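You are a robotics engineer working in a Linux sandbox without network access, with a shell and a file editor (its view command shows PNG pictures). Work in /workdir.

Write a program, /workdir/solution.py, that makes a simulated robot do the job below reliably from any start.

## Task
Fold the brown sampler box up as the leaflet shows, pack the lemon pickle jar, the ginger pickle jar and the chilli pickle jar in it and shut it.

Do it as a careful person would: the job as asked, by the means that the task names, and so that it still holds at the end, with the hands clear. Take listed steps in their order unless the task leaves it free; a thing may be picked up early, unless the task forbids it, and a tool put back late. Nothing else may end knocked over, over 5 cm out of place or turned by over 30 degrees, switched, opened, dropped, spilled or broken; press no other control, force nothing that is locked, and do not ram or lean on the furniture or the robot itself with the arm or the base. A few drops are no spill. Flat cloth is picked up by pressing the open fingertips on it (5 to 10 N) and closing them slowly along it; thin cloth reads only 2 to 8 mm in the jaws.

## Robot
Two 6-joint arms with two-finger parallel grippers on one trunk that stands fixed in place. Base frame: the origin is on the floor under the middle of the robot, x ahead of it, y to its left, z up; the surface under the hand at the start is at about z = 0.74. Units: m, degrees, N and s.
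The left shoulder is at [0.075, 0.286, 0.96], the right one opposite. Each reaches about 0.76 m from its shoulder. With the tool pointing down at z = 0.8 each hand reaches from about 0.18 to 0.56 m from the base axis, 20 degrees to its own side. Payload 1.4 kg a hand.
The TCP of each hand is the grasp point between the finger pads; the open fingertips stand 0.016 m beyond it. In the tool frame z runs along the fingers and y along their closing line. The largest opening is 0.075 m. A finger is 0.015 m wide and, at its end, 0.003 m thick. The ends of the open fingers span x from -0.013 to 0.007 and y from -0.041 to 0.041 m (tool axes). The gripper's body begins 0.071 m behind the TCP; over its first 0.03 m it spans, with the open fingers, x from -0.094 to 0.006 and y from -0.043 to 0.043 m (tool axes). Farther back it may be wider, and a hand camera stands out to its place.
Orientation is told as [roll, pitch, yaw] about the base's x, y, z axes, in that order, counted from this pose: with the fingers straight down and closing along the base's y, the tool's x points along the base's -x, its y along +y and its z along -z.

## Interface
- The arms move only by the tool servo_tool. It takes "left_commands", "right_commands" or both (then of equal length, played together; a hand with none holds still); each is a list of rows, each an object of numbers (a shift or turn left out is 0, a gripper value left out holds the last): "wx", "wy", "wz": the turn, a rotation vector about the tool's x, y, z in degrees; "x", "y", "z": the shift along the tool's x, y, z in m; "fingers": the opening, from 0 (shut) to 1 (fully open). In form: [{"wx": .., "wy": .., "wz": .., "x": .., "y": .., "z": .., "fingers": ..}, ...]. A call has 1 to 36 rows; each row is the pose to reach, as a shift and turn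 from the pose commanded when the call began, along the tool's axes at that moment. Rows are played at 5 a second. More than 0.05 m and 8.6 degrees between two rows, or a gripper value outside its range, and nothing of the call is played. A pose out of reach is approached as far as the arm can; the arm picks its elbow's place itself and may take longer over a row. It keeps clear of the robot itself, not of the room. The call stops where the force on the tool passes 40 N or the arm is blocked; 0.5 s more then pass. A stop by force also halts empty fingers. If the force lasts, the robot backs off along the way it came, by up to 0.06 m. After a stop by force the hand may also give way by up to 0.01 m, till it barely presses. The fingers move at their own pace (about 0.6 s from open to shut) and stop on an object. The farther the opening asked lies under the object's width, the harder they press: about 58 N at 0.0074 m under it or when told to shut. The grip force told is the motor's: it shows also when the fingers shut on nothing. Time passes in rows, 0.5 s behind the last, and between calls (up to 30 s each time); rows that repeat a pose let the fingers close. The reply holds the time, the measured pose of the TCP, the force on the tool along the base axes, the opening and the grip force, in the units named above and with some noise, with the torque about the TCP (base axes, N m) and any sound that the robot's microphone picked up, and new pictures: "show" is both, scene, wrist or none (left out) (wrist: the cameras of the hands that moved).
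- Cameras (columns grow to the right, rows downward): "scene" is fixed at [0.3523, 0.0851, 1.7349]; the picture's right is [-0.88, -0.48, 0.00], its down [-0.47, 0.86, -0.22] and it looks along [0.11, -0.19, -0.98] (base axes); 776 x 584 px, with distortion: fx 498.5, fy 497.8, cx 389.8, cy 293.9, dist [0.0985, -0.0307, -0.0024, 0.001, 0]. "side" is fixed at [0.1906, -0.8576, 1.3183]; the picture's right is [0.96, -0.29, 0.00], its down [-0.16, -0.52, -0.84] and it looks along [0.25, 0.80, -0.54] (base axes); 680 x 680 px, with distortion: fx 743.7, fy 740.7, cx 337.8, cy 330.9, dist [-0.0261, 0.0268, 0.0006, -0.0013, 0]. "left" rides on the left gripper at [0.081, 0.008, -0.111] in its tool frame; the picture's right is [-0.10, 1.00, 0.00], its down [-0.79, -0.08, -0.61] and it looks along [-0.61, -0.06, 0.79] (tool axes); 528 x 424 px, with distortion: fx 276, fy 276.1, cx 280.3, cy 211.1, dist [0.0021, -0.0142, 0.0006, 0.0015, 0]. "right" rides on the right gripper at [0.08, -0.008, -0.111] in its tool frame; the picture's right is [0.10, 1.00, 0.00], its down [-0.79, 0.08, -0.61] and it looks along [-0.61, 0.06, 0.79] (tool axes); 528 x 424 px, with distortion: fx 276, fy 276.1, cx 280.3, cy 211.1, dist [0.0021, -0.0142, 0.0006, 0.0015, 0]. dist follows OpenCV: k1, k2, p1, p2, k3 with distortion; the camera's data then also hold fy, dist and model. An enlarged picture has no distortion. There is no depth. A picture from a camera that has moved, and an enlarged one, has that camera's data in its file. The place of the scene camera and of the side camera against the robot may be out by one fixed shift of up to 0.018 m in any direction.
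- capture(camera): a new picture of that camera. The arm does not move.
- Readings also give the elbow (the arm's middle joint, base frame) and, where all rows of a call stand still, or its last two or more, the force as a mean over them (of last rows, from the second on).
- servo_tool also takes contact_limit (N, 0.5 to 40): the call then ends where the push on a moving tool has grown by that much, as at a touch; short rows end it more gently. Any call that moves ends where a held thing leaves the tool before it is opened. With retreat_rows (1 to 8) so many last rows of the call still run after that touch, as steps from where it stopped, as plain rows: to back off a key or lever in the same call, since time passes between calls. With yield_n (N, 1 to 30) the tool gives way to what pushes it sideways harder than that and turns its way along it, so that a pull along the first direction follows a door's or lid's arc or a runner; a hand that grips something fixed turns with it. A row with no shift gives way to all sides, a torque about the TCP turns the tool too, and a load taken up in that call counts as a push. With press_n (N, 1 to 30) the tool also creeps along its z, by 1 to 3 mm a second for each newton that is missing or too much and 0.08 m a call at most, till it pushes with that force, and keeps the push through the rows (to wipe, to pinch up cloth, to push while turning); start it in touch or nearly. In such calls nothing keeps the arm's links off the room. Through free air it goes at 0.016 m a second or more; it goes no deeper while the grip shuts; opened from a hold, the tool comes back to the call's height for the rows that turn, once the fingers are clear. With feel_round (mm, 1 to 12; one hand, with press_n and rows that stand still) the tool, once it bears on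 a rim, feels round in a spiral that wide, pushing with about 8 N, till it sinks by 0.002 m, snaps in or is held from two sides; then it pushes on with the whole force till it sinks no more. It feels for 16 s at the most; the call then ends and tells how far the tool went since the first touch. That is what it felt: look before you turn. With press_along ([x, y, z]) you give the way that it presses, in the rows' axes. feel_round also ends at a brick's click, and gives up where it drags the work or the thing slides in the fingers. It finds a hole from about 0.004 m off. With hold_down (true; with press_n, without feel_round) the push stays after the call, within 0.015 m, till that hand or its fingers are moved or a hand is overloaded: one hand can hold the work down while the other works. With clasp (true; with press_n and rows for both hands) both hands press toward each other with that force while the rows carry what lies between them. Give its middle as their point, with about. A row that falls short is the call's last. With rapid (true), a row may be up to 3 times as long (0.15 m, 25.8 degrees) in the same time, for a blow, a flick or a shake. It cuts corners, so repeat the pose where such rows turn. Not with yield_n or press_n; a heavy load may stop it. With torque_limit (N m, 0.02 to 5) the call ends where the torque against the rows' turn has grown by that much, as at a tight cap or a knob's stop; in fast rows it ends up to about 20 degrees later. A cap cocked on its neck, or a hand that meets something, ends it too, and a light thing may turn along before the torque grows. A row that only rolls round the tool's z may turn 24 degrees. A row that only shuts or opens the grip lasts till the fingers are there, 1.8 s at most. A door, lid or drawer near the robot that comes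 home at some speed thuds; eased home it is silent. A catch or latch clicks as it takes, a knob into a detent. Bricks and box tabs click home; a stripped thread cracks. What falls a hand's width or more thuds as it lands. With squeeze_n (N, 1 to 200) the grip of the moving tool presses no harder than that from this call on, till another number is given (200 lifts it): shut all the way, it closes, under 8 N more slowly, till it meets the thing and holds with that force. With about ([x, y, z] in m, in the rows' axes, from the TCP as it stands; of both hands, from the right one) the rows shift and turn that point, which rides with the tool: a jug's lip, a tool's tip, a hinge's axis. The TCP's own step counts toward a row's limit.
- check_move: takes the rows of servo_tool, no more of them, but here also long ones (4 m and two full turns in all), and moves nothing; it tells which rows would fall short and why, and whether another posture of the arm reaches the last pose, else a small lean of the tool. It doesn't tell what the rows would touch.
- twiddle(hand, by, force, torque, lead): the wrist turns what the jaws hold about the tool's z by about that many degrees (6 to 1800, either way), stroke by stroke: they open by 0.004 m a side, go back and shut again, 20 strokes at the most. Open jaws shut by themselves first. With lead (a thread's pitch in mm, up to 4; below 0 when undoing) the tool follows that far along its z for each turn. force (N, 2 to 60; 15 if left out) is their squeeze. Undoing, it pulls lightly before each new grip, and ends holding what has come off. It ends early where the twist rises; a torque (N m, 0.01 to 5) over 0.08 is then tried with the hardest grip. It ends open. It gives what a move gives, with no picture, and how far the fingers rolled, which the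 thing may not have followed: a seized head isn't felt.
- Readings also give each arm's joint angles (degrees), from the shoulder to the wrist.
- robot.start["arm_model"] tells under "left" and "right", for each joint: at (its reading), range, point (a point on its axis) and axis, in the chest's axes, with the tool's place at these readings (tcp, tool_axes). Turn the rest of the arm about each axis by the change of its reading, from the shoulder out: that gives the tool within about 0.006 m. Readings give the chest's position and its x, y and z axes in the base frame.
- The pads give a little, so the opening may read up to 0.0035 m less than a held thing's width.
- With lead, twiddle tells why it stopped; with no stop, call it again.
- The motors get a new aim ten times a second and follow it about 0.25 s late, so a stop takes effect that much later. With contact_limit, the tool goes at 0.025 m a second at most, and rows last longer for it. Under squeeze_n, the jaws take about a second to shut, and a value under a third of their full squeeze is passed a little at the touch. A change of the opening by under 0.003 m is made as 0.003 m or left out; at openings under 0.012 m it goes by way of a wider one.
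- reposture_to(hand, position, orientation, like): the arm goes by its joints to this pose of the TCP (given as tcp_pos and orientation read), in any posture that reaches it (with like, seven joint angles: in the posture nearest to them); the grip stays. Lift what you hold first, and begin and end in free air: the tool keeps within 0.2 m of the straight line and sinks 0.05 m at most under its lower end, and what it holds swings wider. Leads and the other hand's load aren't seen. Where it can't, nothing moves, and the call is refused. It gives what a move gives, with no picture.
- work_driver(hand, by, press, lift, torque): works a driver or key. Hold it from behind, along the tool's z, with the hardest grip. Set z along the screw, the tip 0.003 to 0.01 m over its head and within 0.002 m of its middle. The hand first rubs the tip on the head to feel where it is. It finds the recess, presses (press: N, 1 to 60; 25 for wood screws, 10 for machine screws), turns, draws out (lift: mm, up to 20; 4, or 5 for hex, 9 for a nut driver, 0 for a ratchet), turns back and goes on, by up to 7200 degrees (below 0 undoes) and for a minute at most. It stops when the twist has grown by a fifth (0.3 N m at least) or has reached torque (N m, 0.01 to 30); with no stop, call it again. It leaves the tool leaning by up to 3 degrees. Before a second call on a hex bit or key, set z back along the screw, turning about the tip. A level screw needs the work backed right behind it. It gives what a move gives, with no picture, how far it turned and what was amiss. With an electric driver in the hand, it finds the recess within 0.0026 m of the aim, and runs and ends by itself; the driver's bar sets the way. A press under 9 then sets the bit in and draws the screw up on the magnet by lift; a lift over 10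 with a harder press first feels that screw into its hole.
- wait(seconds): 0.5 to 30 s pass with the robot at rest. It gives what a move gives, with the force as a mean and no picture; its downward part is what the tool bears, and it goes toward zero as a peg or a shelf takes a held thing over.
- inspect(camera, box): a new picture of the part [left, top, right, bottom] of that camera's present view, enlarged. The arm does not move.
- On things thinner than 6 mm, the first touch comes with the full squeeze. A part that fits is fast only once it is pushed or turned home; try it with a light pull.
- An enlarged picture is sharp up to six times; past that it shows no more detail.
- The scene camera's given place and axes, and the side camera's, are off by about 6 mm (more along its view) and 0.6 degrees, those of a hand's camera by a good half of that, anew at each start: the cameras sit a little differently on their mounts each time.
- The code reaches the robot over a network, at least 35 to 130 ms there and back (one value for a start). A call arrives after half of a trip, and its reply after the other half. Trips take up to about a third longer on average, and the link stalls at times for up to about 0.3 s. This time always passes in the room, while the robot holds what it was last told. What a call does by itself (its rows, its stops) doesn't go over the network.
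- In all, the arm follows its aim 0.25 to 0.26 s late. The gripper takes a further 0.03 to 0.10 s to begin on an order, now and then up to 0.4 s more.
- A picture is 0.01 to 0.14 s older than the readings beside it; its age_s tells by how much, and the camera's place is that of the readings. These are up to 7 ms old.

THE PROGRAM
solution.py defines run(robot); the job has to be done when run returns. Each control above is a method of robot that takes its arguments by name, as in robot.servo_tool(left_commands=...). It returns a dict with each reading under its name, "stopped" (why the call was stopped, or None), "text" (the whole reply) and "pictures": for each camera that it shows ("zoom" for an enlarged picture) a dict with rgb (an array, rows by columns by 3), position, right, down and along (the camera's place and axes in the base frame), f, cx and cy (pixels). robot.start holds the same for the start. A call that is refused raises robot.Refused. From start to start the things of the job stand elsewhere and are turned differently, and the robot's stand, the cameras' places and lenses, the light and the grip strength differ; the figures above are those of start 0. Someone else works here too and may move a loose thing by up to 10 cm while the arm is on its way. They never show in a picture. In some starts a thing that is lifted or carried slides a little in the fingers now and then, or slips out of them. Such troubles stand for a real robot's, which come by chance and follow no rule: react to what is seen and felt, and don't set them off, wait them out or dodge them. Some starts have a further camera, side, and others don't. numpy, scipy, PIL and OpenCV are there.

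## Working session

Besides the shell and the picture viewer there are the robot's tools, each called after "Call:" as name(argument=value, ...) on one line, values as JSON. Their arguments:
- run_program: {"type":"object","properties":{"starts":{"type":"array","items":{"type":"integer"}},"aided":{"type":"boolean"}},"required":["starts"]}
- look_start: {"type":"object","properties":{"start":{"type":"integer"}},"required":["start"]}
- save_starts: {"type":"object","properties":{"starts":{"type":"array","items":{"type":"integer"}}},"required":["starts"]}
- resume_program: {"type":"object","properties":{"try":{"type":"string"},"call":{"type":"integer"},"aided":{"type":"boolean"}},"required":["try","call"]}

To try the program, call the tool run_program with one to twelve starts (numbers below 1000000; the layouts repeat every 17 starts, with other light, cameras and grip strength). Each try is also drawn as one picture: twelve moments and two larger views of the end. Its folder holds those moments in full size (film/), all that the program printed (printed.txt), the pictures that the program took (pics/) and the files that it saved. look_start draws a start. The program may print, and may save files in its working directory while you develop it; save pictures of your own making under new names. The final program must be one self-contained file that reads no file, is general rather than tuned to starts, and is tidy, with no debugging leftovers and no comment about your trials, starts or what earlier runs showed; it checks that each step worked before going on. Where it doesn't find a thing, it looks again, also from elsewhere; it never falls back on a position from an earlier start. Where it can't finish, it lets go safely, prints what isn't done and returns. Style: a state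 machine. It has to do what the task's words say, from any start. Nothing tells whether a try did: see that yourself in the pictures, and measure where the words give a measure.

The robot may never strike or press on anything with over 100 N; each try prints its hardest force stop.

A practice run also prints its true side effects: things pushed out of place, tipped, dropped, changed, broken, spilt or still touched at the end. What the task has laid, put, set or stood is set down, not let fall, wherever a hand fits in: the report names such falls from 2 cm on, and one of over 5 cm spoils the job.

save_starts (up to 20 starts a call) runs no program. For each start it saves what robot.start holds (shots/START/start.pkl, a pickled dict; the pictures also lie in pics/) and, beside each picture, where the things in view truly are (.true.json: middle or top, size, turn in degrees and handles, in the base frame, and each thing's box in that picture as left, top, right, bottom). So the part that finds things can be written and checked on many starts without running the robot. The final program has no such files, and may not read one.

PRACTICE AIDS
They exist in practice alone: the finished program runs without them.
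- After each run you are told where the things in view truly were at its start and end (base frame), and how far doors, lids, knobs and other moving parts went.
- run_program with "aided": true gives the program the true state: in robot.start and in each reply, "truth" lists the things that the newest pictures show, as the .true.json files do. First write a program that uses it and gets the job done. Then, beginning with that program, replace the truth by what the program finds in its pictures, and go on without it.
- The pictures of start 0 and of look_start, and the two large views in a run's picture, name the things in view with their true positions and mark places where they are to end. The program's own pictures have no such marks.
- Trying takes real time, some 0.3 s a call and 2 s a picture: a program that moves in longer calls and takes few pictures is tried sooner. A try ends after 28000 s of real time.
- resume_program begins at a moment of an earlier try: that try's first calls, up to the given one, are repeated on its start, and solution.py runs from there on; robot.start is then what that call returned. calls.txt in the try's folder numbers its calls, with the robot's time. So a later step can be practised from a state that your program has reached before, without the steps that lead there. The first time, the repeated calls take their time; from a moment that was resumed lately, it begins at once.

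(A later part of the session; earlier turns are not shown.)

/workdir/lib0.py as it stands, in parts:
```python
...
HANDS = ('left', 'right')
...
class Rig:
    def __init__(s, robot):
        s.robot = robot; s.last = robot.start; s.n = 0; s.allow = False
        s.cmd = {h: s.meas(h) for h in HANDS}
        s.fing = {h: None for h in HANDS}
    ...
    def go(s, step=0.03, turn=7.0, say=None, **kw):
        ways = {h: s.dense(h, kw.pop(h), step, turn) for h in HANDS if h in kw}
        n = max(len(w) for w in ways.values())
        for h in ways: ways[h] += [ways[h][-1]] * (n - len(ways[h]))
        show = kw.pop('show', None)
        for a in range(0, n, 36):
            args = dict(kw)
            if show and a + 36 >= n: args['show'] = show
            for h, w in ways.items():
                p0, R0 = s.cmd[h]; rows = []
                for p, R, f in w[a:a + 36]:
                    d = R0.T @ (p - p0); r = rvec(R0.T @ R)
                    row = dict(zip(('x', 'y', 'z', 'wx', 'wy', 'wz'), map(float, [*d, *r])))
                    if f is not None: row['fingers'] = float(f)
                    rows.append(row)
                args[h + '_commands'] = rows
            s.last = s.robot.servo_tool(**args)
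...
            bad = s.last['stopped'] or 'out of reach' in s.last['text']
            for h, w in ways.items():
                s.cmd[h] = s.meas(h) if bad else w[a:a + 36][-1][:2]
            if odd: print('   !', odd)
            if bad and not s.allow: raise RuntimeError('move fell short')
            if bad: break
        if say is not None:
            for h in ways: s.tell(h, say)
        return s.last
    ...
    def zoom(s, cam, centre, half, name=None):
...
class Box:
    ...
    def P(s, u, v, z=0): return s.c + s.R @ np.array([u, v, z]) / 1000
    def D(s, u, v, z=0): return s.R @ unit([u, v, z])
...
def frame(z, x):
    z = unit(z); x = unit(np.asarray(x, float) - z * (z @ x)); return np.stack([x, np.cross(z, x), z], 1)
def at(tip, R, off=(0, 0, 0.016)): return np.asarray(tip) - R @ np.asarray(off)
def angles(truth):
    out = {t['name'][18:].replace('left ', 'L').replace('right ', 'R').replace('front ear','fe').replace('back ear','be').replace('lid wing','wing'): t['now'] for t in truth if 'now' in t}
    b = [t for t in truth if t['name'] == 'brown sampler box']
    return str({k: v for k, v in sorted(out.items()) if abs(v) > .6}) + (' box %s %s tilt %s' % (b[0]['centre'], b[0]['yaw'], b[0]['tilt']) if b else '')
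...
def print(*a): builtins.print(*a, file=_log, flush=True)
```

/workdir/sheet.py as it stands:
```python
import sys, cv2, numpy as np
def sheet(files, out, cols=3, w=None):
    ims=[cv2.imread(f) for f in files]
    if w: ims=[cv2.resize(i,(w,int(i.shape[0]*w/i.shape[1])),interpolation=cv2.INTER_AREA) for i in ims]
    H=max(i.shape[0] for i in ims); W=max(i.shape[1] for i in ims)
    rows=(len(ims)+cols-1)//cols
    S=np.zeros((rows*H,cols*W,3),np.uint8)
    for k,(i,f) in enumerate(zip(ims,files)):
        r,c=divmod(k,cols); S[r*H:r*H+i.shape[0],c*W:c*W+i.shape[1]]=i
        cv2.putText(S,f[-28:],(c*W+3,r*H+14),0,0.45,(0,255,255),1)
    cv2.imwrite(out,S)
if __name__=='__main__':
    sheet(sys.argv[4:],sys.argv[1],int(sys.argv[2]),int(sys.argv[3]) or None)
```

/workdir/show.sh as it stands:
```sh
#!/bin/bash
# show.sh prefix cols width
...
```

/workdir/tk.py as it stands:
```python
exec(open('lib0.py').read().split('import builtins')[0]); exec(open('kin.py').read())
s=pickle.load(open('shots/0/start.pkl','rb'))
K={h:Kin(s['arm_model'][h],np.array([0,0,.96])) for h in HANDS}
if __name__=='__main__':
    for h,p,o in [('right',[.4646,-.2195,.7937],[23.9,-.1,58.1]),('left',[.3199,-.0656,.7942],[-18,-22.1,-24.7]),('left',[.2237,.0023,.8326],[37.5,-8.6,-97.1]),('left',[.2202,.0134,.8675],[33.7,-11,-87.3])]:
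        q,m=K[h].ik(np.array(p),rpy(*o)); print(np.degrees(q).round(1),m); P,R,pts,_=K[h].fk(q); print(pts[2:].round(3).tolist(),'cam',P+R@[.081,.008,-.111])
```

View /workdir/v/a.png

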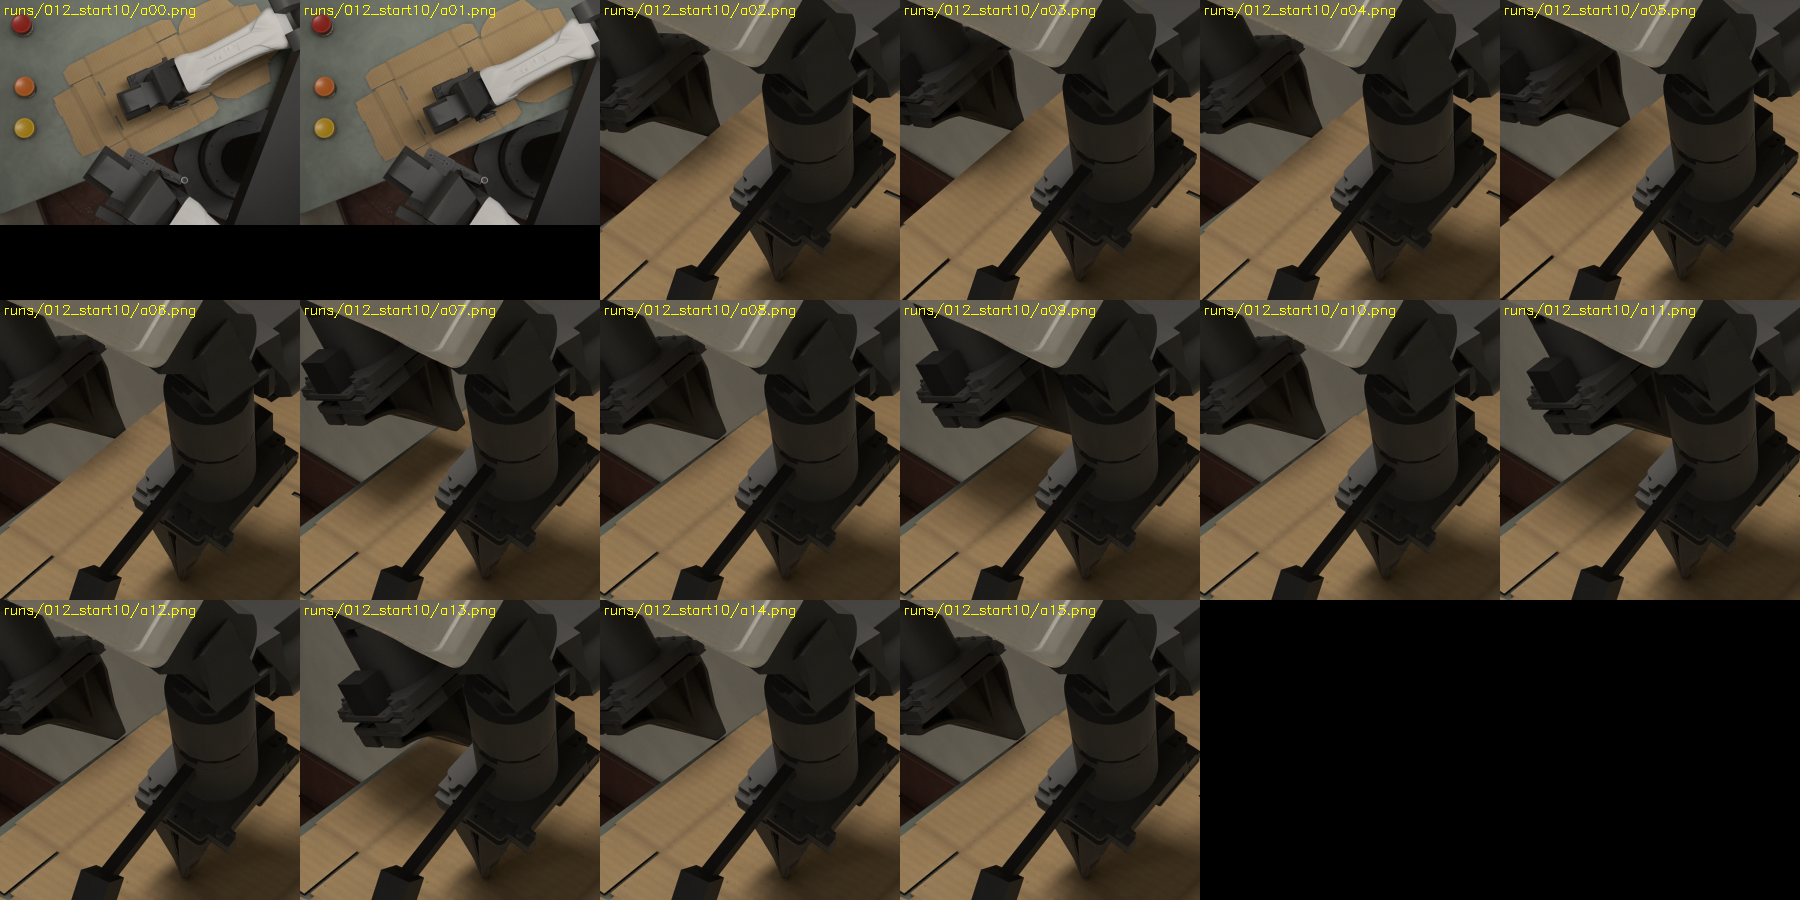

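```bash
cd /workdir
cat > e3.py <<'E'
def run(robot):
    g=Rig(robot); g.cams=robot.start['pictures']; B=g.B=Box(robot.start['truth'])
    k=[0]
    def look(name,c=(0,60,30),half=.12,cam='side'):
        g.zoom(cam,B.P(*c),half,'a%02d'%k[0]); k[0]+=1; print('  >>',k[0]-1,name,angles(g.truth))
        return {t['name'][18:]:t.get('now') for t in g.truth}
    RR=frame(B.D(0,0,-1),B.D(-1,0,0))
    W=lambda u,v,z:(at(B.P(u,v,z),RR),RR,0)
    g.go(right=[W(-65,-145,40),W(-65,-145,10)],left=[(g.cmd['left'][0]+[-.03,.08,0],None)])
    g.go(right=[W(-65,-145,-1),W(-65,-145,-1)],step=.005,say='press')
    g.go(right=[W(-65,-85,-1),W(-65,-85,-1)],step=.006,say='push')
    g.go(right=[(g.cmd['right'][0]+[0,0,.03],None)])
    look('pushed',half=.25,cam='scene')
    B=g.B=Box(g.truth)
    RR=frame(B.D(0.3,0.2,-1),B.D(-1,0,0))
    g.go(right=[W(-30,0,30),W(-30,0,8)])
    g.go(right=[W(-30,0,-11),W(-30,0,-11)],step=.005,say='press')
    RL=frame(B.D(0,-.6,-1),B.D(1,0,0))
    V=lambda v,z:(at(B.P(50,v,z),RL),RL,0)
    g.go(left=[V(150,60),V(140,-25),V(140,-25)],say='under')
    g.go(left=[V(105,-22),V(100,0),V(88,15),V(88,15)],step=.008,say='under')
    C=(30,70,30)
    look('up',C)
    for v,z in ((75,22),(60,25),(45,25),(30,20),(20,12)):
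        g.go(left=[V(v,z),V(v,z),V(v,z)],step=.008,say='push')
        look('pushed',C)
        g.go(left=[V(100,12),V(115,8),V(115,8)],step=.015)
        look('free',C)
    robot.wait(seconds=15); look('wait',C)
E
cat lib0.py e3.py > solution.py
```

```text
(no output)
```

Call:
run_program(starts=[10], aided=true)

```text
start 10: the program crashed; ended at 35 s after 23 calls; force stops 1, the hardest at 45 N; side effects: sampler is still touched; picture: runs/013_start10/film.png
truly, at the start (base frame, m): brown sampler box middle [0.443, 0.019, 0.741], turned 140.0 degrees; lemon pickle jar middle [0.639, 0.212, 0.76], turned -66.0 degrees; brown sampler box inside top [0.442, 0.018, 0.743], turned 140.0 degrees; ginger pickle jar middle [0.679, 0.127, 0.76], turned 172.0 degrees; chilli pickle jar middle [0.747, -0.003, 0.76], turned -141.0 degrees; brown sampler box right lid wing middle [0.229, -0.089, 0.741], turned to 0.0 degrees (shut 90.0, open 0.0); brown sampler box right back ear middle [0.291, 0.001, 0.741], turned to 0.0 degrees (shut 90.0, open 0.0); brown sampler box right front ear middle [0.434, 0.173, 0.741], turned to -0.0 degrees (shut 90.0, open 0.0); brown sampler box right side middle [0.362, 0.087, 0.741], turned to 0.0 degrees (shut 90.0, open 0.0); brown sampler box lid middle [0.305, -0.148, 0.741], turned to 0.0 degrees (shut 90.0, open 0.0); brown sampler box back wall middle [0.372, -0.067, 0.741], turned to -0.0 degrees (shut 90.0, open 0.0); brown sampler box front wall middle [0.514, 0.105, 0.741], turned to -0.0 degrees (shut 90.0, open 0.0); brown sampler box lid flap middle [0.24, -0.226, 0.741], turned to 0.0 degrees (shut 90.0, open 0.0); brown sampler box wall top middle [0.532, 0.126, 0.741], turned to -0.0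 degrees (shut 90.0, open 0.0); brown sampler box left lid wing middle [0.377, -0.212, 0.741], turned to 0.0 degrees (shut 90.0, open 0.0); brown sampler box inner wall middle [0.55, 0.147, 0.741], turned to 0.0 degrees (shut 90.0, open 0.0)
truly, at the end (base frame, m): brown sampler box middle [0.427, 0.037, 0.741], turned 134.0 degrees; lemon pickle jar middle [0.639, 0.212, 0.76], turned -66.0 degrees; brown sampler box inside top [0.425, 0.036, 0.743], turned 134.0 degrees; ginger pickle jar middle [0.679, 0.127, 0.76], turned 172.0 degrees; chilli pickle jar middle [0.747, -0.003, 0.76], turned -141.0 degrees; brown sampler box right side middle [0.354, 0.114, 0.747], turned to 13.0 degrees (shut 90.0, open 0.0); brown sampler box back wall middle [0.346, -0.039, 0.742], turned to 0.2 degrees (shut 90.0, open 0.0); brown sampler box right front ear middle [0.436, 0.191, 0.747], turned to 0.0 degrees (shut 90.0, open 0.0); brown sampler box left side middle [0.5, -0.04, 0.742], turned to 0.1 degrees (shut 90.0, open 0.0); brown sampler box left back ear middle [0.419, -0.116, 0.742], turned to 0.1 degrees (shut 90.0, open 0.0); brown sampler box right back ear middle [0.274, 0.037, 0.747], turned to 0.2 degrees (shut 90.0, open 0.0); brown sampler box front wall middle [0.507, 0.114, 0.742], turned to 1.0 degrees (shut 90.0, open 0.0); brown sampler box wall top middle [0.527, 0.133, 0.742], turned to -0.0 degrees (shut 90.0, open 0.0); brown sampler box left front ear middle [0.581, 0.038, 0.742], turned to 0.0 degrees (shut 90.0, open 0.0); brown sampler box lid middle [0.269, -0.112, 0.742], turned to -0.3 degrees (shut 90.0, open 0.0); brown sampler box inner wall middle [0.547, 0.152, 0.743], turned to -0.0 degrees (shut 90.0, open 0.0)
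truly, parts that move: brown sampler box right lid wing turns from 90 (shut) to 0 (open) degrees: 0 at the start, 0 to 0 on the way, 0 at the end; brown sampler box right back ear turns from 90 (shut) to 0 (open) degrees: 0 at the start, 0 to 0.2 on the way, 0.2 at the end; brown sampler box right front ear turns from 90 (shut) to 0 (open) degrees: -0 at the start, -0 to -0 on the way, 0 at the end; brown sampler box right side turns from 90 (shut) to 0 (open) degrees: 0 at the start, 0 to 43 on the way, 13 at the end; brown sampler box lid turns from 90 (shut) to 0 (open) degrees: 0 at the start, -0.3 to 0 on the way, -0.3 at the end; brown sampler box back wall turns from 90 (shut) to 0 (open) degrees: -0 at the start, -0 to 0.2 on the way, 0.2 at the end; brown sampler box front wall turns from 90 (shut) to 0 (open) degrees: -0 at the start, -0 to 1 on the way, 1 at the end; brown sampler box lid flap turns from 90 (shut) to 0 (open) degrees: 0 at the start, 0 to 0 on the way, 0 at the end
Traceback (most recent call last):
  File "solution.py", line 125, in run
    g.go(left=[V(v,z),V(v,z),V(v,z)],step=.008,say='push')
    ~~~~^^^^^^^^^^^^^^^^^^^^^^^^^^^^^^^^^^^^^^^^^^^^^^^^^^
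  File "solution.py", line 59, in go
    if bad and not s.allow: raise RuntimeError('move fell short')
                            ^^^^^^^^^^^^^^^^^^^^^^^^^^^^^^^^^^^^^
RuntimeError: move fell short
```

```bash
cd /workdir; ./show.sh a 6 300
```

```text
press    t4 r tip[ -65.6 -145.2   -0.6] err[-0.6 -0.1  0.4] rot0.3 F[-4.  1.  1.]
push     t7 r tip[-65.6 -90.8  -0.4] err[-0.6 -5.4  0.6] rot1.4 F[ 6. -3.  1.]
  >> 0 pushed {} box [0.413, 0.045, 0.742] 139.0 tilt 0
press    t11 r tip[-31.1   1.3   1.9] err[-1.   1.  12.8] rot1.1 F[-4. -1. 22.]
under    t16 l tip[ 50.3 140.2 -25.6] err[ 0.3  0.2 -0.6] rot0.2 F[-0.  0.  2.]
under    t19 l tip[ 49.4 119.8  -2.2] err[ -0.6  30.  -16.3] rot7.4 F[ 1.  7. -3.]
  >> 1 up {'Rside': 37.1} box [0.413, 0.045, 0.741] 139.0 tilt 0
push     t21 l tip[ 51.  115.6   1.7] err[  0.8  38.4 -19.2] rot9.4 F[ 1. 10.  1.]
  >> 2 pushed {'Rside': 43.0} box [0.415, 0.045, 0.741] 138.0 tilt 0
  >> 3 free {'Rside': 31.7} box [0.415, 0.045, 0.741] 138.0 tilt 0
push     t25 l tip[ 52.8 121.6  -1.5] err[  2.4  58.1 -24.9] rot14.1 F[ 1. 17.  6.]
  >> 4 pushed {'Rside': 23.3} box [0.419, 0.043, 0.741] 137.0 tilt 0
  >> 5 free {'Rside': 26.5} box [0.419, 0.042, 0.741] 137.0 tilt 0
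push     t30 l tip[ 56.1 114.7  -4.1] err[  5.4  65.8 -27.4] rot16.0 F[ 2. 18.  3.]
  >> 6 pushed {'Rside': 11.8, 'front wall': 1.0} box [0.426, 0.038, 0.741] 134.0 tilt 0
  >> 7 free {'Rside': 19.7, 'front wall': 1.0} box [0.426, 0.038, 0.741] 134.0 tilt 0
   ! ['stopped in row 10 (left hand): the force on the tool passed its limit at 45 N (the readings are from after the stop); the commanded pose is now the measured one']
```

View /workdir/v/a.png

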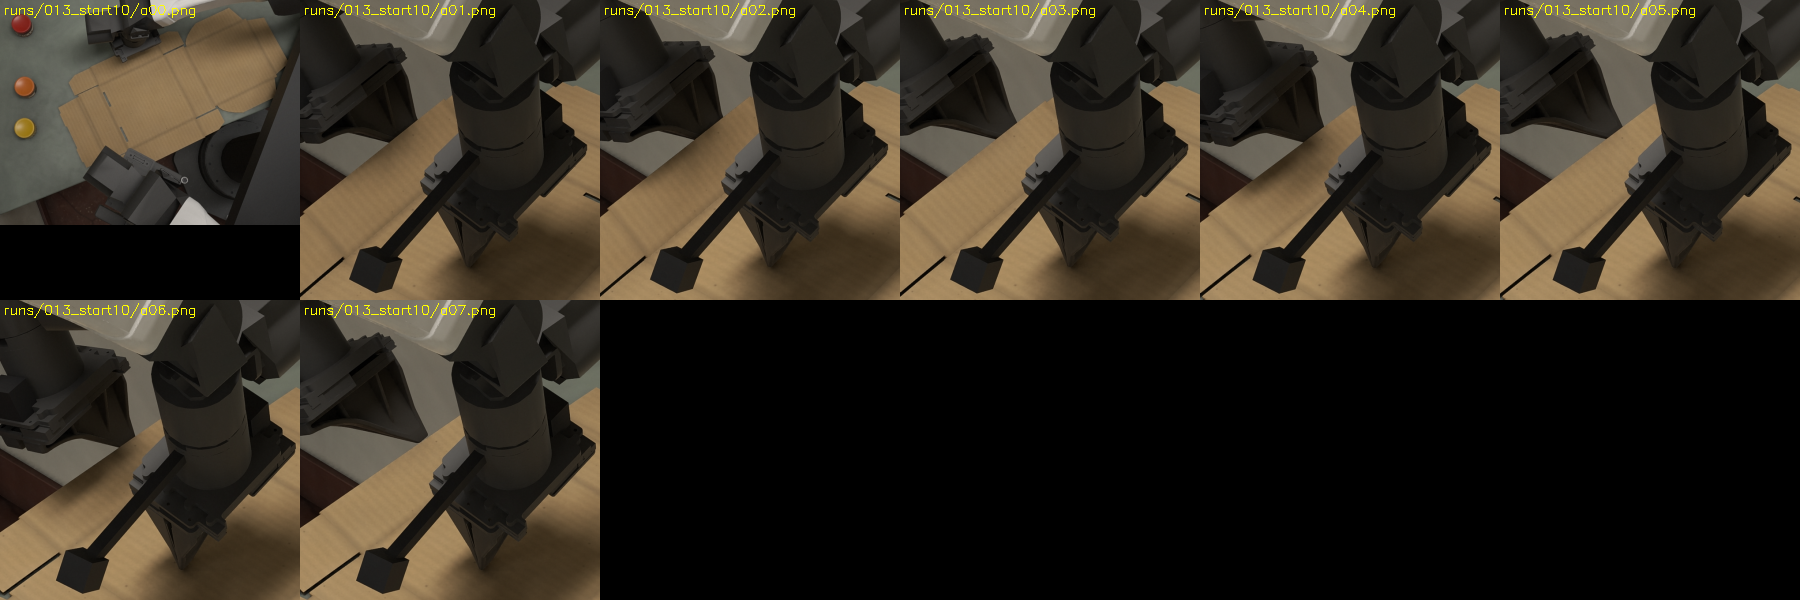

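```bash
cd /workdir; cat runs/013_start10/calls.txt | head -12; python3 - <<'E'
s=open('lib0.py').read()
s=s.replace("            if odd: print","            s.rec.append(({h: s.cmd[h] for h in HANDS}, {k: v for k, v in s.last.items() if k != 'pictures'})); pickle.dump(s.rec, open('rec.pkl', 'wb'))\n            if odd: print").replace("s.n = 0;","s.n = 0; s.rec = [];")
s+='''
CAMS = lambda n: pickle.load(open('/workdir/shots/%d/start.pkl' % n, 'rb'))['pictures']
'''
open('lib0.py','w').write(s)
E
cat > e3.py <<'E'
def run(robot):
    g=Rig(robot); g.cams=CAMS(10); B=g.B=Box(robot.capture(camera='scene')['truth'])
    k=[0]
    def look(name,c=(0,60,30),half=.12,cam='side'):
        g.zoom(cam,B.P(*c),half,'a%02d'%k[0]); k[0]+=1; print('  >>',k[0]-1,name,angles(g.truth))
        return {t['name'][18:]:t.get('now') for t in g.truth}
    RL=frame(B.D(0,-.6,-1),B.D(1,0,0))
    V=lambda v,z:(at(B.P(50,v,z),RL),RL,0)
    C=(30,70,30)
    g.go(left=[V(108,-22),V(100,0),V(92,15),V(88,30)],step=.008,say='under')
    look('up',C)
    for v,z in ((78,38),(65,45),(50,48),(35,48),(20,45)):
        g.go(left=[V(v,z),V(v,z),V(v,z)],step=.008,say='push')
        look('pushed',C)
        if v<70:
            g.go(left=[V(110,25),V(110,25)],step=.015,say='free')
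            look('free',C)
    robot.wait(seconds=15); look('wait',C)
E
cat lib0.py e3.py > solution.py
```

```text
1 2.8 s servo_tool
2 4.2 s servo_tool
3 6.9 s servo_tool
4 7.8 s servo_tool
5 7.9 s inspect
6 9.7 s servo_tool
7 11.2 s servo_tool
8 16.4 s servo_tool
9 19.4 s servo_tool
10 19.4 s inspect
11 20.8 s servo_tool
12 20.9 s inspect
```

```bash
cd /workdir && ls && cat lib0.py && cat e3.py && ls runs
```

```text
e1.py
e2.py
e3.py
geo.py
kin.py
lib0.py
pics
runs
sheet.py
shots
show.sh
solution.py
start0
tk.py
topview.py
v
import math, pickle
import numpy as np, cv2
from scipy.spatial.transform import Rotation as Rot
np.set_printoptions(precision=4, suppress=True, linewidth=160)
DOWN = np.diag([-1.0, 1.0, -1.0])
HANDS = ('left', 'right')
def unit(v):
    v = np.asarray(v, float); return v / np.linalg.norm(v)
def rot(axis, deg):
    return Rot.from_rotvec(unit(axis) * math.radians(deg)).as_matrix()
def rpy(r, p, y):
    return Rot.from_euler('xyz', [r, p, y], degrees=True).as_matrix() @ DOWN
def to_rpy(R):
    return Rot.from_matrix(R @ DOWN).as_euler('xyz', degrees=True)
def rvec(R):
    return np.degrees(Rot.from_matrix(R).as_rotvec())

class Rig:
    def __init__(s, robot):
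        s.robot = robot; s.last = robot.start; s.n = 0; s.rec = []; s.allow = False
        s.cmd = {h: s.meas(h) for h in HANDS}
        s.fing = {h: None for h in HANDS}
    def meas(s, h):
        return np.array(s.last[h + '_tcp_pos']), rpy(*s.last[h + '_orientation'])
    def force(s, h): return np.array(s.last[h + '_ft_force'])
    def dense(s, h, way, step, turn):
        p0, R0 = s.cmd[h]; out = []
        for w in way:
            p1 = p0 if w[0] is None else np.asarray(w[0], float); R1 = R0 if w[1] is None else w[1]
            f = w[2] if len(w) > 2 else None
            rv = Rot.from_matrix(R0.T @ R1).as_rotvec()
            n = max(1, math.ceil(np.linalg.norm(p1 - p0) / step - 1e-6), math.ceil(math.degrees(np.linalg.norm(rv)) / turn - 1e-6))
            for k in range(1, n + 1):
                out.append((p0 + (p1 - p0) * k / n, R0 @ Rot.from_rotvec(rv * k / n).as_matrix(), f))
            p0, R0 = p1, R1
        return out
    def go(s, step=0.03, turn=7.0, say=None, **kw):
        ways = {h: s.dense(h, kw.pop(h), step, turn) for h in HANDS if h in kw}
        n = max(len(w) for w in ways.values())
        for h in ways: ways[h] += [ways[h][-1]] * (n - len(ways[h]))
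        show = kw.pop('show', None)
        for a in range(0, n, 36):
            args = dict(kw)
            if show and a + 36 >= n: args['show'] = show
            for h, w in ways.items():
                p0, R0 = s.cmd[h]; rows = []
                for p, R, f in w[a:a + 36]:
                    d = R0.T @ (p - p0); r = rvec(R0.T @ R)
                    row = dict(zip(('x', 'y', 'z', 'wx', 'wy', 'wz'), map(float, [*d, *r])))
                    if f is not None: row['fingers'] = float(f)
                    rows.append(row)
                args[h + '_commands'] = rows
            s.last = s.robot.servo_tool(**args)
            odd = [l for l in s.last['text'].split('\n') if not l.startswith(('left_', 'right_', 'chest', 'time', 'left joints', 'right joints', 'stops so far'))]
            bad = s.last['stopped'] or 'out of reach' in s.last['text']
            for h, w in ways.items():
                s.cmd[h] = s.meas(h) if bad else w[a:a + 36][-1][:2]
            s.rec.append(({h: s.cmd[h] for h in HANDS}, {k: v for k, v in s.last.items() if k != 'pictures'})); pickle.dump(s.rec, open('rec.pkl', 'wb'))
            if odd: print('   !', odd)
            if bad and not s.allow: raise RuntimeError('move fell short')
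            if bad: break
        if say is not None:
            for h in ways: s.tell(h, say)
        return s.last
    def tell(s, h, say=''):
        p, R = s.meas(h); pc, Rc = s.cmd[h]
        B = s.B; print('%-8s t%.0f %s tip%s err%s rot%.1f F%s' % (say, s.last['time'], h[0], np.round(B.L(p + R[:, 2] * .016), 1), np.round(B.R.T @ (p - pc) * 1000, 1), np.linalg.norm(rvec(R @ Rc.T)), np.round(B.R.T @ s.force(h))))
    def zoom(s, cam, centre, half, name=None):
        c = s.cams[cam]; uv = project(c, np.asarray(centre, float))
        r = half * c['f'] / ((np.asarray(centre) - c['position']) @ c['along'])
        H, W = c['rgb'].shape[:2]; rx = r * W / H
        box = [max(0, uv[0] - rx), max(0, uv[1] - r), min(W, uv[0] + rx), min(H, uv[1] + r)]
        out = s.robot.inspect(camera=cam, box=[int(b) for b in box]); p = out['pictures']['zoom']
        s.truth = out.get('truth')
        if name: cv2.imwrite(name + '.png', p['rgb'][:, :, ::-1])
        return p

def project(p, X):
    d = X - p['position']; z = d @ p['along']; x = d @ p['right'] / z; y = d @ p['down'] / z
    if 'dist' in p:
        k1, k2, p1, p2, k3 = p['dist']; r = x * x + y * y; f = 1 + k1 * r + k2 * r * r + k3 * r ** 3
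        x, y = x * f + 2 * p1 * x * y + p2 * (r + 2 * x * x), y * f + p1 * (r + 2 * y * y) + 2 * p2 * x * y
    return np.stack([p['f'] * x + p['cx'], p.get('fy', p['f']) * y + p['cy']], -1)

class Box:
    def __init__(s, truth):
        T = {t['name']: t for t in truth}; b = T['brown sampler box']
        s.c = np.array([*b['centre'][:2], 0.74]); s.R = rot([0, 0, 1], b['yaw'] - 90)
    def P(s, u, v, z=0): return s.c + s.R @ np.array([u, v, z]) / 1000
    def D(s, u, v, z=0): return s.R @ unit([u, v, z])
    def L(s, p): return s.R.T @ (p - s.c) * 1000
def frame(z, x):
    z = unit(z); x = unit(np.asarray(x, float) - z * (z @ x)); return np.stack([x, np.cross(z, x), z], 1)
def at(tip, R, off=(0, 0, 0.016)): return np.asarray(tip) - R @ np.asarray(off)
def angles(truth):
    out = {t['name'][18:].replace('left ', 'L').replace('right ', 'R').replace('front ear','fe').replace('back ear','be').replace('lid wing','wing'): t['now'] for t in truth if 'now' in t}
    b = [t for t in truth if t['name'] == 'brown sampler box']
    return str({k: v for k, v in sorted(out.items()) if abs(v) > .6}) + (' box %s %s tilt %s' % (b[0]['centre'], b[0]['yaw'], b[0]['tilt']) if b else '')
import builtins
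_log = open('log.txt', 'w')
def print(*a): builtins.print(*a, file=_log, flush=True)

CAMS = lambda n: pickle.load(open('/workdir/shots/%d/start.pkl' % n, 'rb'))['pictures']
def run(robot):
    g=Rig(robot); g.cams=CAMS(10); B=g.B=Box(robot.capture(camera='scene')['truth'])
    k=[0]
    def look(name,c=(0,60,30),half=.12,cam='side'):
        g.zoom(cam,B.P(*c),half,'a%02d'%k[0]); k[0]+=1; print('  >>',k[0]-1,name,angles(g.truth))
        return {t['name'][18:]:t.get('now') for t in g.truth}
    RL=frame(B.D(0,-.6,-1),B.D(1,0,0))
    V=lambda v,z:(at(B.P(50,v,z),RL),RL,0)
    C=(30,70,30)
    g.go(left=[V(108,-22),V(100,0),V(92,15),V(88,30)],step=.008,say='under')
    look('up',C)
    for v,z in ((78,38),(65,45),(50,48),(35,48),(20,45)):
        g.go(left=[V(v,z),V(v,z),V(v,z)],step=.008,say='push')
        look('pushed',C)
        if v<70:
            g.go(left=[V(110,25),V(110,25)],step=.015,say='free')
            look('free',C)
    robot.wait(seconds=15); look('wait',C)
002_start10
003_start10
004_start0
005_start0
006_start0
007_start0
008_start0
009_start0
010_start0
011_start0
012_start10
013_start10
```

```bash
cd /workdir && cat kin.py tk.py show.sh sheet.py topview.py geo.py; cat runs/013_start10/calls.txt | cut -c1-200
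```

```text
class Kin:
    """Forward and inverse kinematics of one arm, from the robot's own arm model."""
    USED = [0, 1, 3, 4, 5, 6]
    def __init__(s, model, chest):
        s.q0 = np.radians(np.array(model['at'])[s.USED])
        s.lim = np.radians(np.array(model['range'])[s.USED])
        s.pt = np.array(model['point'])[s.USED] + chest
        s.ax = np.array([unit(model['axis'][i]) for i in s.USED])
        s.tcp = np.array(model['tcp']) + chest
        U, _, V = np.linalg.svd(np.array(model['tool_axes']).T)
        s.R0 = U @ V
        s.K = [np.array([[0, -a[2], a[1]], [a[2], 0, -a[0]], [-a[1], a[0], 0]]) for a in s.ax]
    def fk(s, q):
        R = np.eye(3); t = np.zeros(3); pts = []; axs = []
        for i in range(6):
            pts.append(R @ s.pt[i] + t); axs.append(R @ s.ax[i])
            d = q[i] - s.q0[i]; K = s.K[i]
            Q = np.eye(3) + math.sin(d) * K + (1 - math.cos(d)) * (K @ K)
            t = t + R @ (s.pt[i] - Q @ s.pt[i]); R = R @ Q
        return R @ s.tcp + t, R @ s.R0, np.array(pts), np.array(axs)
    def jac(s, q):
        p, R, pts, axs = s.fk(q)
        return p, R, np.vstack([np.cross(axs, p - pts).T, axs.T])
    def ik(s, p, R, q=None):
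        q = np.array(s.q0 if q is None else q, float)
        for _ in range(60):
            p1, R1, J = s.jac(q)
            e = np.r_[p - p1, 0.2 * Rot.from_matrix(R @ R1.T).as_rotvec()]
            if np.linalg.norm(e) < 1e-4: break
            J[3:] *= 0.2
            dq = np.linalg.solve(J.T @ J + 1e-4 * np.eye(6), J.T @ e)
            q += dq * min(1, 0.4 / np.abs(dq).max()); q[2] = max(q[2], 0.01)
        q = (q + math.pi) % (2 * math.pi) - math.pi
        margin = np.degrees(np.minimum(q - s.lim[:, 0], s.lim[:, 1] - q))
        return q, (margin.min() if np.linalg.norm(e) < 1e-3 else -99)
exec(open('lib0.py').read().split('import builtins')[0]); exec(open('kin.py').read())
s=pickle.load(open('shots/0/start.pkl','rb'))
K={h:Kin(s['arm_model'][h],np.array([0,0,.96])) for h in HANDS}
if __name__=='__main__':
    for h,p,o in [('right',[.4646,-.2195,.7937],[23.9,-.1,58.1]),('left',[.3199,-.0656,.7942],[-18,-22.1,-24.7]),('left',[.2237,.0023,.8326],[37.5,-8.6,-97.1]),('left',[.2202,.0134,.8675],[33.7,-11,-87.3])]:
        q,m=K[h].ik(np.array(p),rpy(*o)); print(np.degrees(q).round(1),m); P,R,pts,_=K[h].fk(q); print(pts[2:].round(3).tolist(),'cam',P+R@[.081,.008,-.111])
#!/bin/bash
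# show.sh prefix cols width
cd /workdir; d=${4:-$(ls -d runs/* | tail -1)}; python3 sheet.py v/a.png ${2:-4} ${3:-480} $d/${1:-a}*.png; cat $d/log.txt
import sys, cv2, numpy as np
def sheet(files, out, cols=3, w=None):
    ims=[cv2.imread(f) for f in files]
    if w: ims=[cv2.resize(i,(w,int(i.shape[0]*w/i.shape[1])),interpolation=cv2.INTER_AREA) for i in ims]
    H=max(i.shape[0] for i in ims); W=max(i.shape[1] for i in ims)
    rows=(len(ims)+cols-1)//cols
    S=np.zeros((rows*H,cols*W,3),np.uint8)
    for k,(i,f) in enumerate(zip(ims,files)):
        r,c=divmod(k,cols); S[r*H:r*H+i.shape[0],c*W:c*W+i.shape[1]]=i
        cv2.putText(S,f[-28:],(c*W+3,r*H+14),0,0.45,(0,255,255),1)
    cv2.imwrite(out,S)
if __name__=='__main__':
    sheet(sys.argv[4:],sys.argv[1],int(sys.argv[2]),int(sys.argv[3]) or None)
import json,pickle,numpy as np,cv2
def proj(p,X):
    d=X-p['position']; x=d@p['right']; y=d@p['down']; z=d@p['along']; x=x/z;y=y/z
    if 'dist' in p:
        k1,k2,p1,p2,k3=p['dist']; r=x*x+y*y; f=1+k1*r+k2*r*r+k3*r**3
        x,y=x*f+2*p1*x*y+p2*(r+2*x*x),y*f+p1*(r+2*y*y)+2*p2*x*y
    return np.stack([p['f']*x+p['cx'],p.get('fy',p['f'])*y+p['cy']],-1)
if __name__=='__main__':
    ims=[]
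    for i in range(17):
        s=pickle.load(open(f'shots/{i}/start.pkl','rb')); p=s['pictures']['scene']
        y,x=np.meshgrid(np.arange(.55,-.75,-.0032),np.arange(1.0,-.1,-.0032))
        uv=proj(p,np.stack([x,y,x*0+.74],-1)).astype(np.float32)
        im=cv2.remap(p['rgb'][:,:,::-1],uv[...,0],uv[...,1],cv2.INTER_LINEAR).copy()
        for yy in(.3,-.3):
            c=(int((.55-yy)/.0032),int((1-.06)/.0032)); cv2.circle(im,c,3,(0,255,0),-1); cv2.circle(im,c,int(.52/.0032),(0,200,0),1)
        cv2.putText(im,str(i),(5,20),0,.7,(0,255,255),2)
        ims.append(im)
    while len(ims)%5: ims.append(ims[0]*0)
    cv2.imwrite('v/a.png',np.vstack([np.hstack(ims[k:k+5]) for k in range(0,len(ims),5)]))
import json,pickle,numpy as np,collections
acc=collections.defaultdict(list)
for i in range(17):
    T={}
    for c in ['scene','side','left','right']:
        for t in json.load(open(f'shots/{i}/pics/000_{c}.true.json'))['things']: T[t['name']]=t
    b=T['brown sampler box']; c=np.array(b['centre'][:2])
    P={n[18:]:t for n,t in T.items() if 'pivot' in t}
    d=np.array(P['front wall']['centre'][:2])-np.array(P['lid']['centre'][:2]) if 'lid' in P and 'front wall' in P else None
    a=np.radians(b['yaw']-90) if d is None else np.arctan2(d[1],d[0])
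    R=np.array([[np.cos(a),np.sin(a)],[-np.sin(a),np.cos(a)]])
    for n,t in P.items():
        for k in ('centre','pivot'): acc[n,k].append(R@(np.array(t[k][:2])-c))
        if 'handles' in t: acc[n,'h'].append(R@(np.array(t['handles'][0][:2])-c))
    s=pickle.load(open(f'shots/{i}/start.pkl','rb'))
    print(i,round(np.degrees(a),1),c,'L',round(np.hypot(*(c-[.06,.3])),3),'R',round(np.hypot(*(c-[.06,-.3])),3),s['left_tcp_pos'],s['right_tcp_pos'],s['left_orientation'], [ (k,p['rgb'].shape[:2],p['f']) for k,p in s['pictures'].items()], s['pictures']['side']['position'])
for k in sorted(acc): print(k,len(acc[k]),np.round(np.mean(acc[k],0)*1000,1))
1 2.8 s servo_tool
2 4.2 s servo_tool
3 6.9 s servo_tool
4 7.8 s servo_tool
5 7.9 s inspect
6 9.7 s servo_tool
7 11.2 s servo_tool
8 16.4 s servo_tool
9 19.4 s servo_tool
10 19.4 s inspect
11 20.8 s servo_tool
12 20.9 s inspect
13 22.7 s servo_tool
14 22.7 s inspect
15 25.4 s servo_tool
16 25.4 s inspect
17 27.2 s servo_tool
18 27.3 s inspect
19 30.3 s servo_tool
20 30.4 s inspect
21 32.4 s servo_tool
22 32.5 s inspect
23 35.0 s servo_tool
```

Call:
resume_program(try="013_start10", call=8, aided=true)

```text
start 10: the program ran to its end; ended at 56 s after 23 calls; force stops 0; side effects: sampler is still touched; picture: runs/014_start10/film.png
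truly, at the start (base frame, m): brown sampler box middle [0.443, 0.019, 0.741], turned 140.0 degrees; lemon pickle jar middle [0.639, 0.212, 0.76], turned -66.0 degrees; brown sampler box inside top [0.442, 0.018, 0.743], turned 140.0 degrees; ginger pickle jar middle [0.679, 0.127, 0.76], turned 172.0 degrees; chilli pickle jar middle [0.747, -0.003, 0.76], turned -141.0 degrees; brown sampler box right lid wing middle [0.229, -0.089, 0.741], turned to 0.0 degrees (shut 90.0, open 0.0); brown sampler box right back ear middle [0.291, 0.001, 0.741], turned to 0.0 degrees (shut 90.0, open 0.0); brown sampler box right front ear middle [0.434, 0.173, 0.741], turned to -0.0 degrees (shut 90.0, open 0.0); brown sampler box right side middle [0.362, 0.087, 0.741], turned to 0.0 degrees (shut 90.0, open 0.0); brown sampler box lid middle [0.305, -0.148, 0.741], turned to 0.0 degrees (shut 90.0, open 0.0); brown sampler box back wall middle [0.372, -0.067, 0.741], turned to -0.0 degrees (shut 90.0, open 0.0); brown sampler box front wall middle [0.514, 0.105, 0.741], turned to -0.0 degrees (shut 90.0, open 0.0); brown sampler box lid flap middle [0.24, -0.226, 0.741], turned to 0.0 degrees (shut 90.0, open 0.0); brown sampler box wall top middle [0.532, 0.126, 0.741], turned to -0.0 degrees (shut 90.0, open 0.0); brown sampler box left lid wing middle [0.377, -0.212, 0.741], turned to 0.0 degrees (shut 90.0, open 0.0); brown sampler box inner wall middle [0.55, 0.147, 0.741], turned to 0.0 degrees (shut 90.0, open 0.0)
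truly, at the end (base frame, m): brown sampler box middle [0.413, 0.045, 0.741], turned 139.0 degrees; lemon pickle jar middle [0.639, 0.212, 0.76], turned -66.0 degrees; brown sampler box inside top [0.412, 0.044, 0.743], turned 139.0 degrees; ginger pickle jar middle [0.679, 0.127, 0.76], turned 172.0 degrees; chilli pickle jar middle [0.747, -0.003, 0.76], turned -141.0 degrees; brown sampler box right side middle [0.34, 0.109, 0.76], turned to 48.7 degrees (shut 90.0, open 0.0); brown sampler box right front ear middle [0.414, 0.194, 0.76], turned to 0.0 degrees (shut 90.0, open 0.0); brown sampler box back wall middle [0.34, -0.039, 0.741], turned to 0.1 degrees (shut 90.0, open 0.0); brown sampler box left side middle [0.494, -0.024, 0.742], turned to 0.1 degrees (shut 90.0, open 0.0); brown sampler box right back ear middle [0.267, 0.026, 0.76], turned to 0.1 degrees (shut 90.0, open 0.0); brown sampler box left back ear middle [0.421, -0.108, 0.742], turned to 0.1 degrees (shut 90.0, open 0.0); brown sampler box front wall middle [0.486, 0.129, 0.742], turned to -0.0 degrees (shut 90.0, open 0.0); brown sampler box wall top middle [0.505, 0.15, 0.742], turned to -0.0 degrees (shut 90.0, open 0.0); brown sampler box inner wall middle [0.523, 0.171, 0.742], turned to -0.0 degrees (shut 90.0, open 0.0); brown sampler box left front ear middle [0.567, 0.061, 0.742], turned to 0.0 degrees (shut 90.0, open 0.0); brown sampler box lid middle [0.271, -0.119, 0.742], turned to -0.1 degrees (shut 90.0, open 0.0)
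truly, parts that move: brown sampler box right lid wing turns from 90 (shut) to 0 (open) degrees: 0 at the start, 0 to 0 on the way, 0 at the end; brown sampler box right back ear turns from 90 (shut) to 0 (open) degrees: 0 at the start, 0 to 0.1 on the way, 0.1 at the end; brown sampler box right front ear turns from 90 (shut) to 0 (open) degrees: -0 at the start, -0 to -0 on the way, 0 at the end; brown sampler box right side turns from 90 (shut) to 0 (open) degrees: 0 at the start, 0 to 85.6 on the way, 48.7 at the end; brown sampler box lid turns from 90 (shut) to 0 (open) degrees: 0 at the start, -0.1 to 0 on the way, -0.1 at the end; brown sampler box back wall turns from 90 (shut) to 0 (open) degrees: -0 at the start, -0 to 0.1 on the way, 0.1 at the end; brown sampler box front wall turns from 90 (shut) to 0 (open) degrees: -0 at the start, -0 to -0 on the way, -0 at the end; brown sampler box lid flap turns from 90 (shut) to 0 (open) degrees: 0 at the start, 0 to 0 on the way, 0 at the end
```

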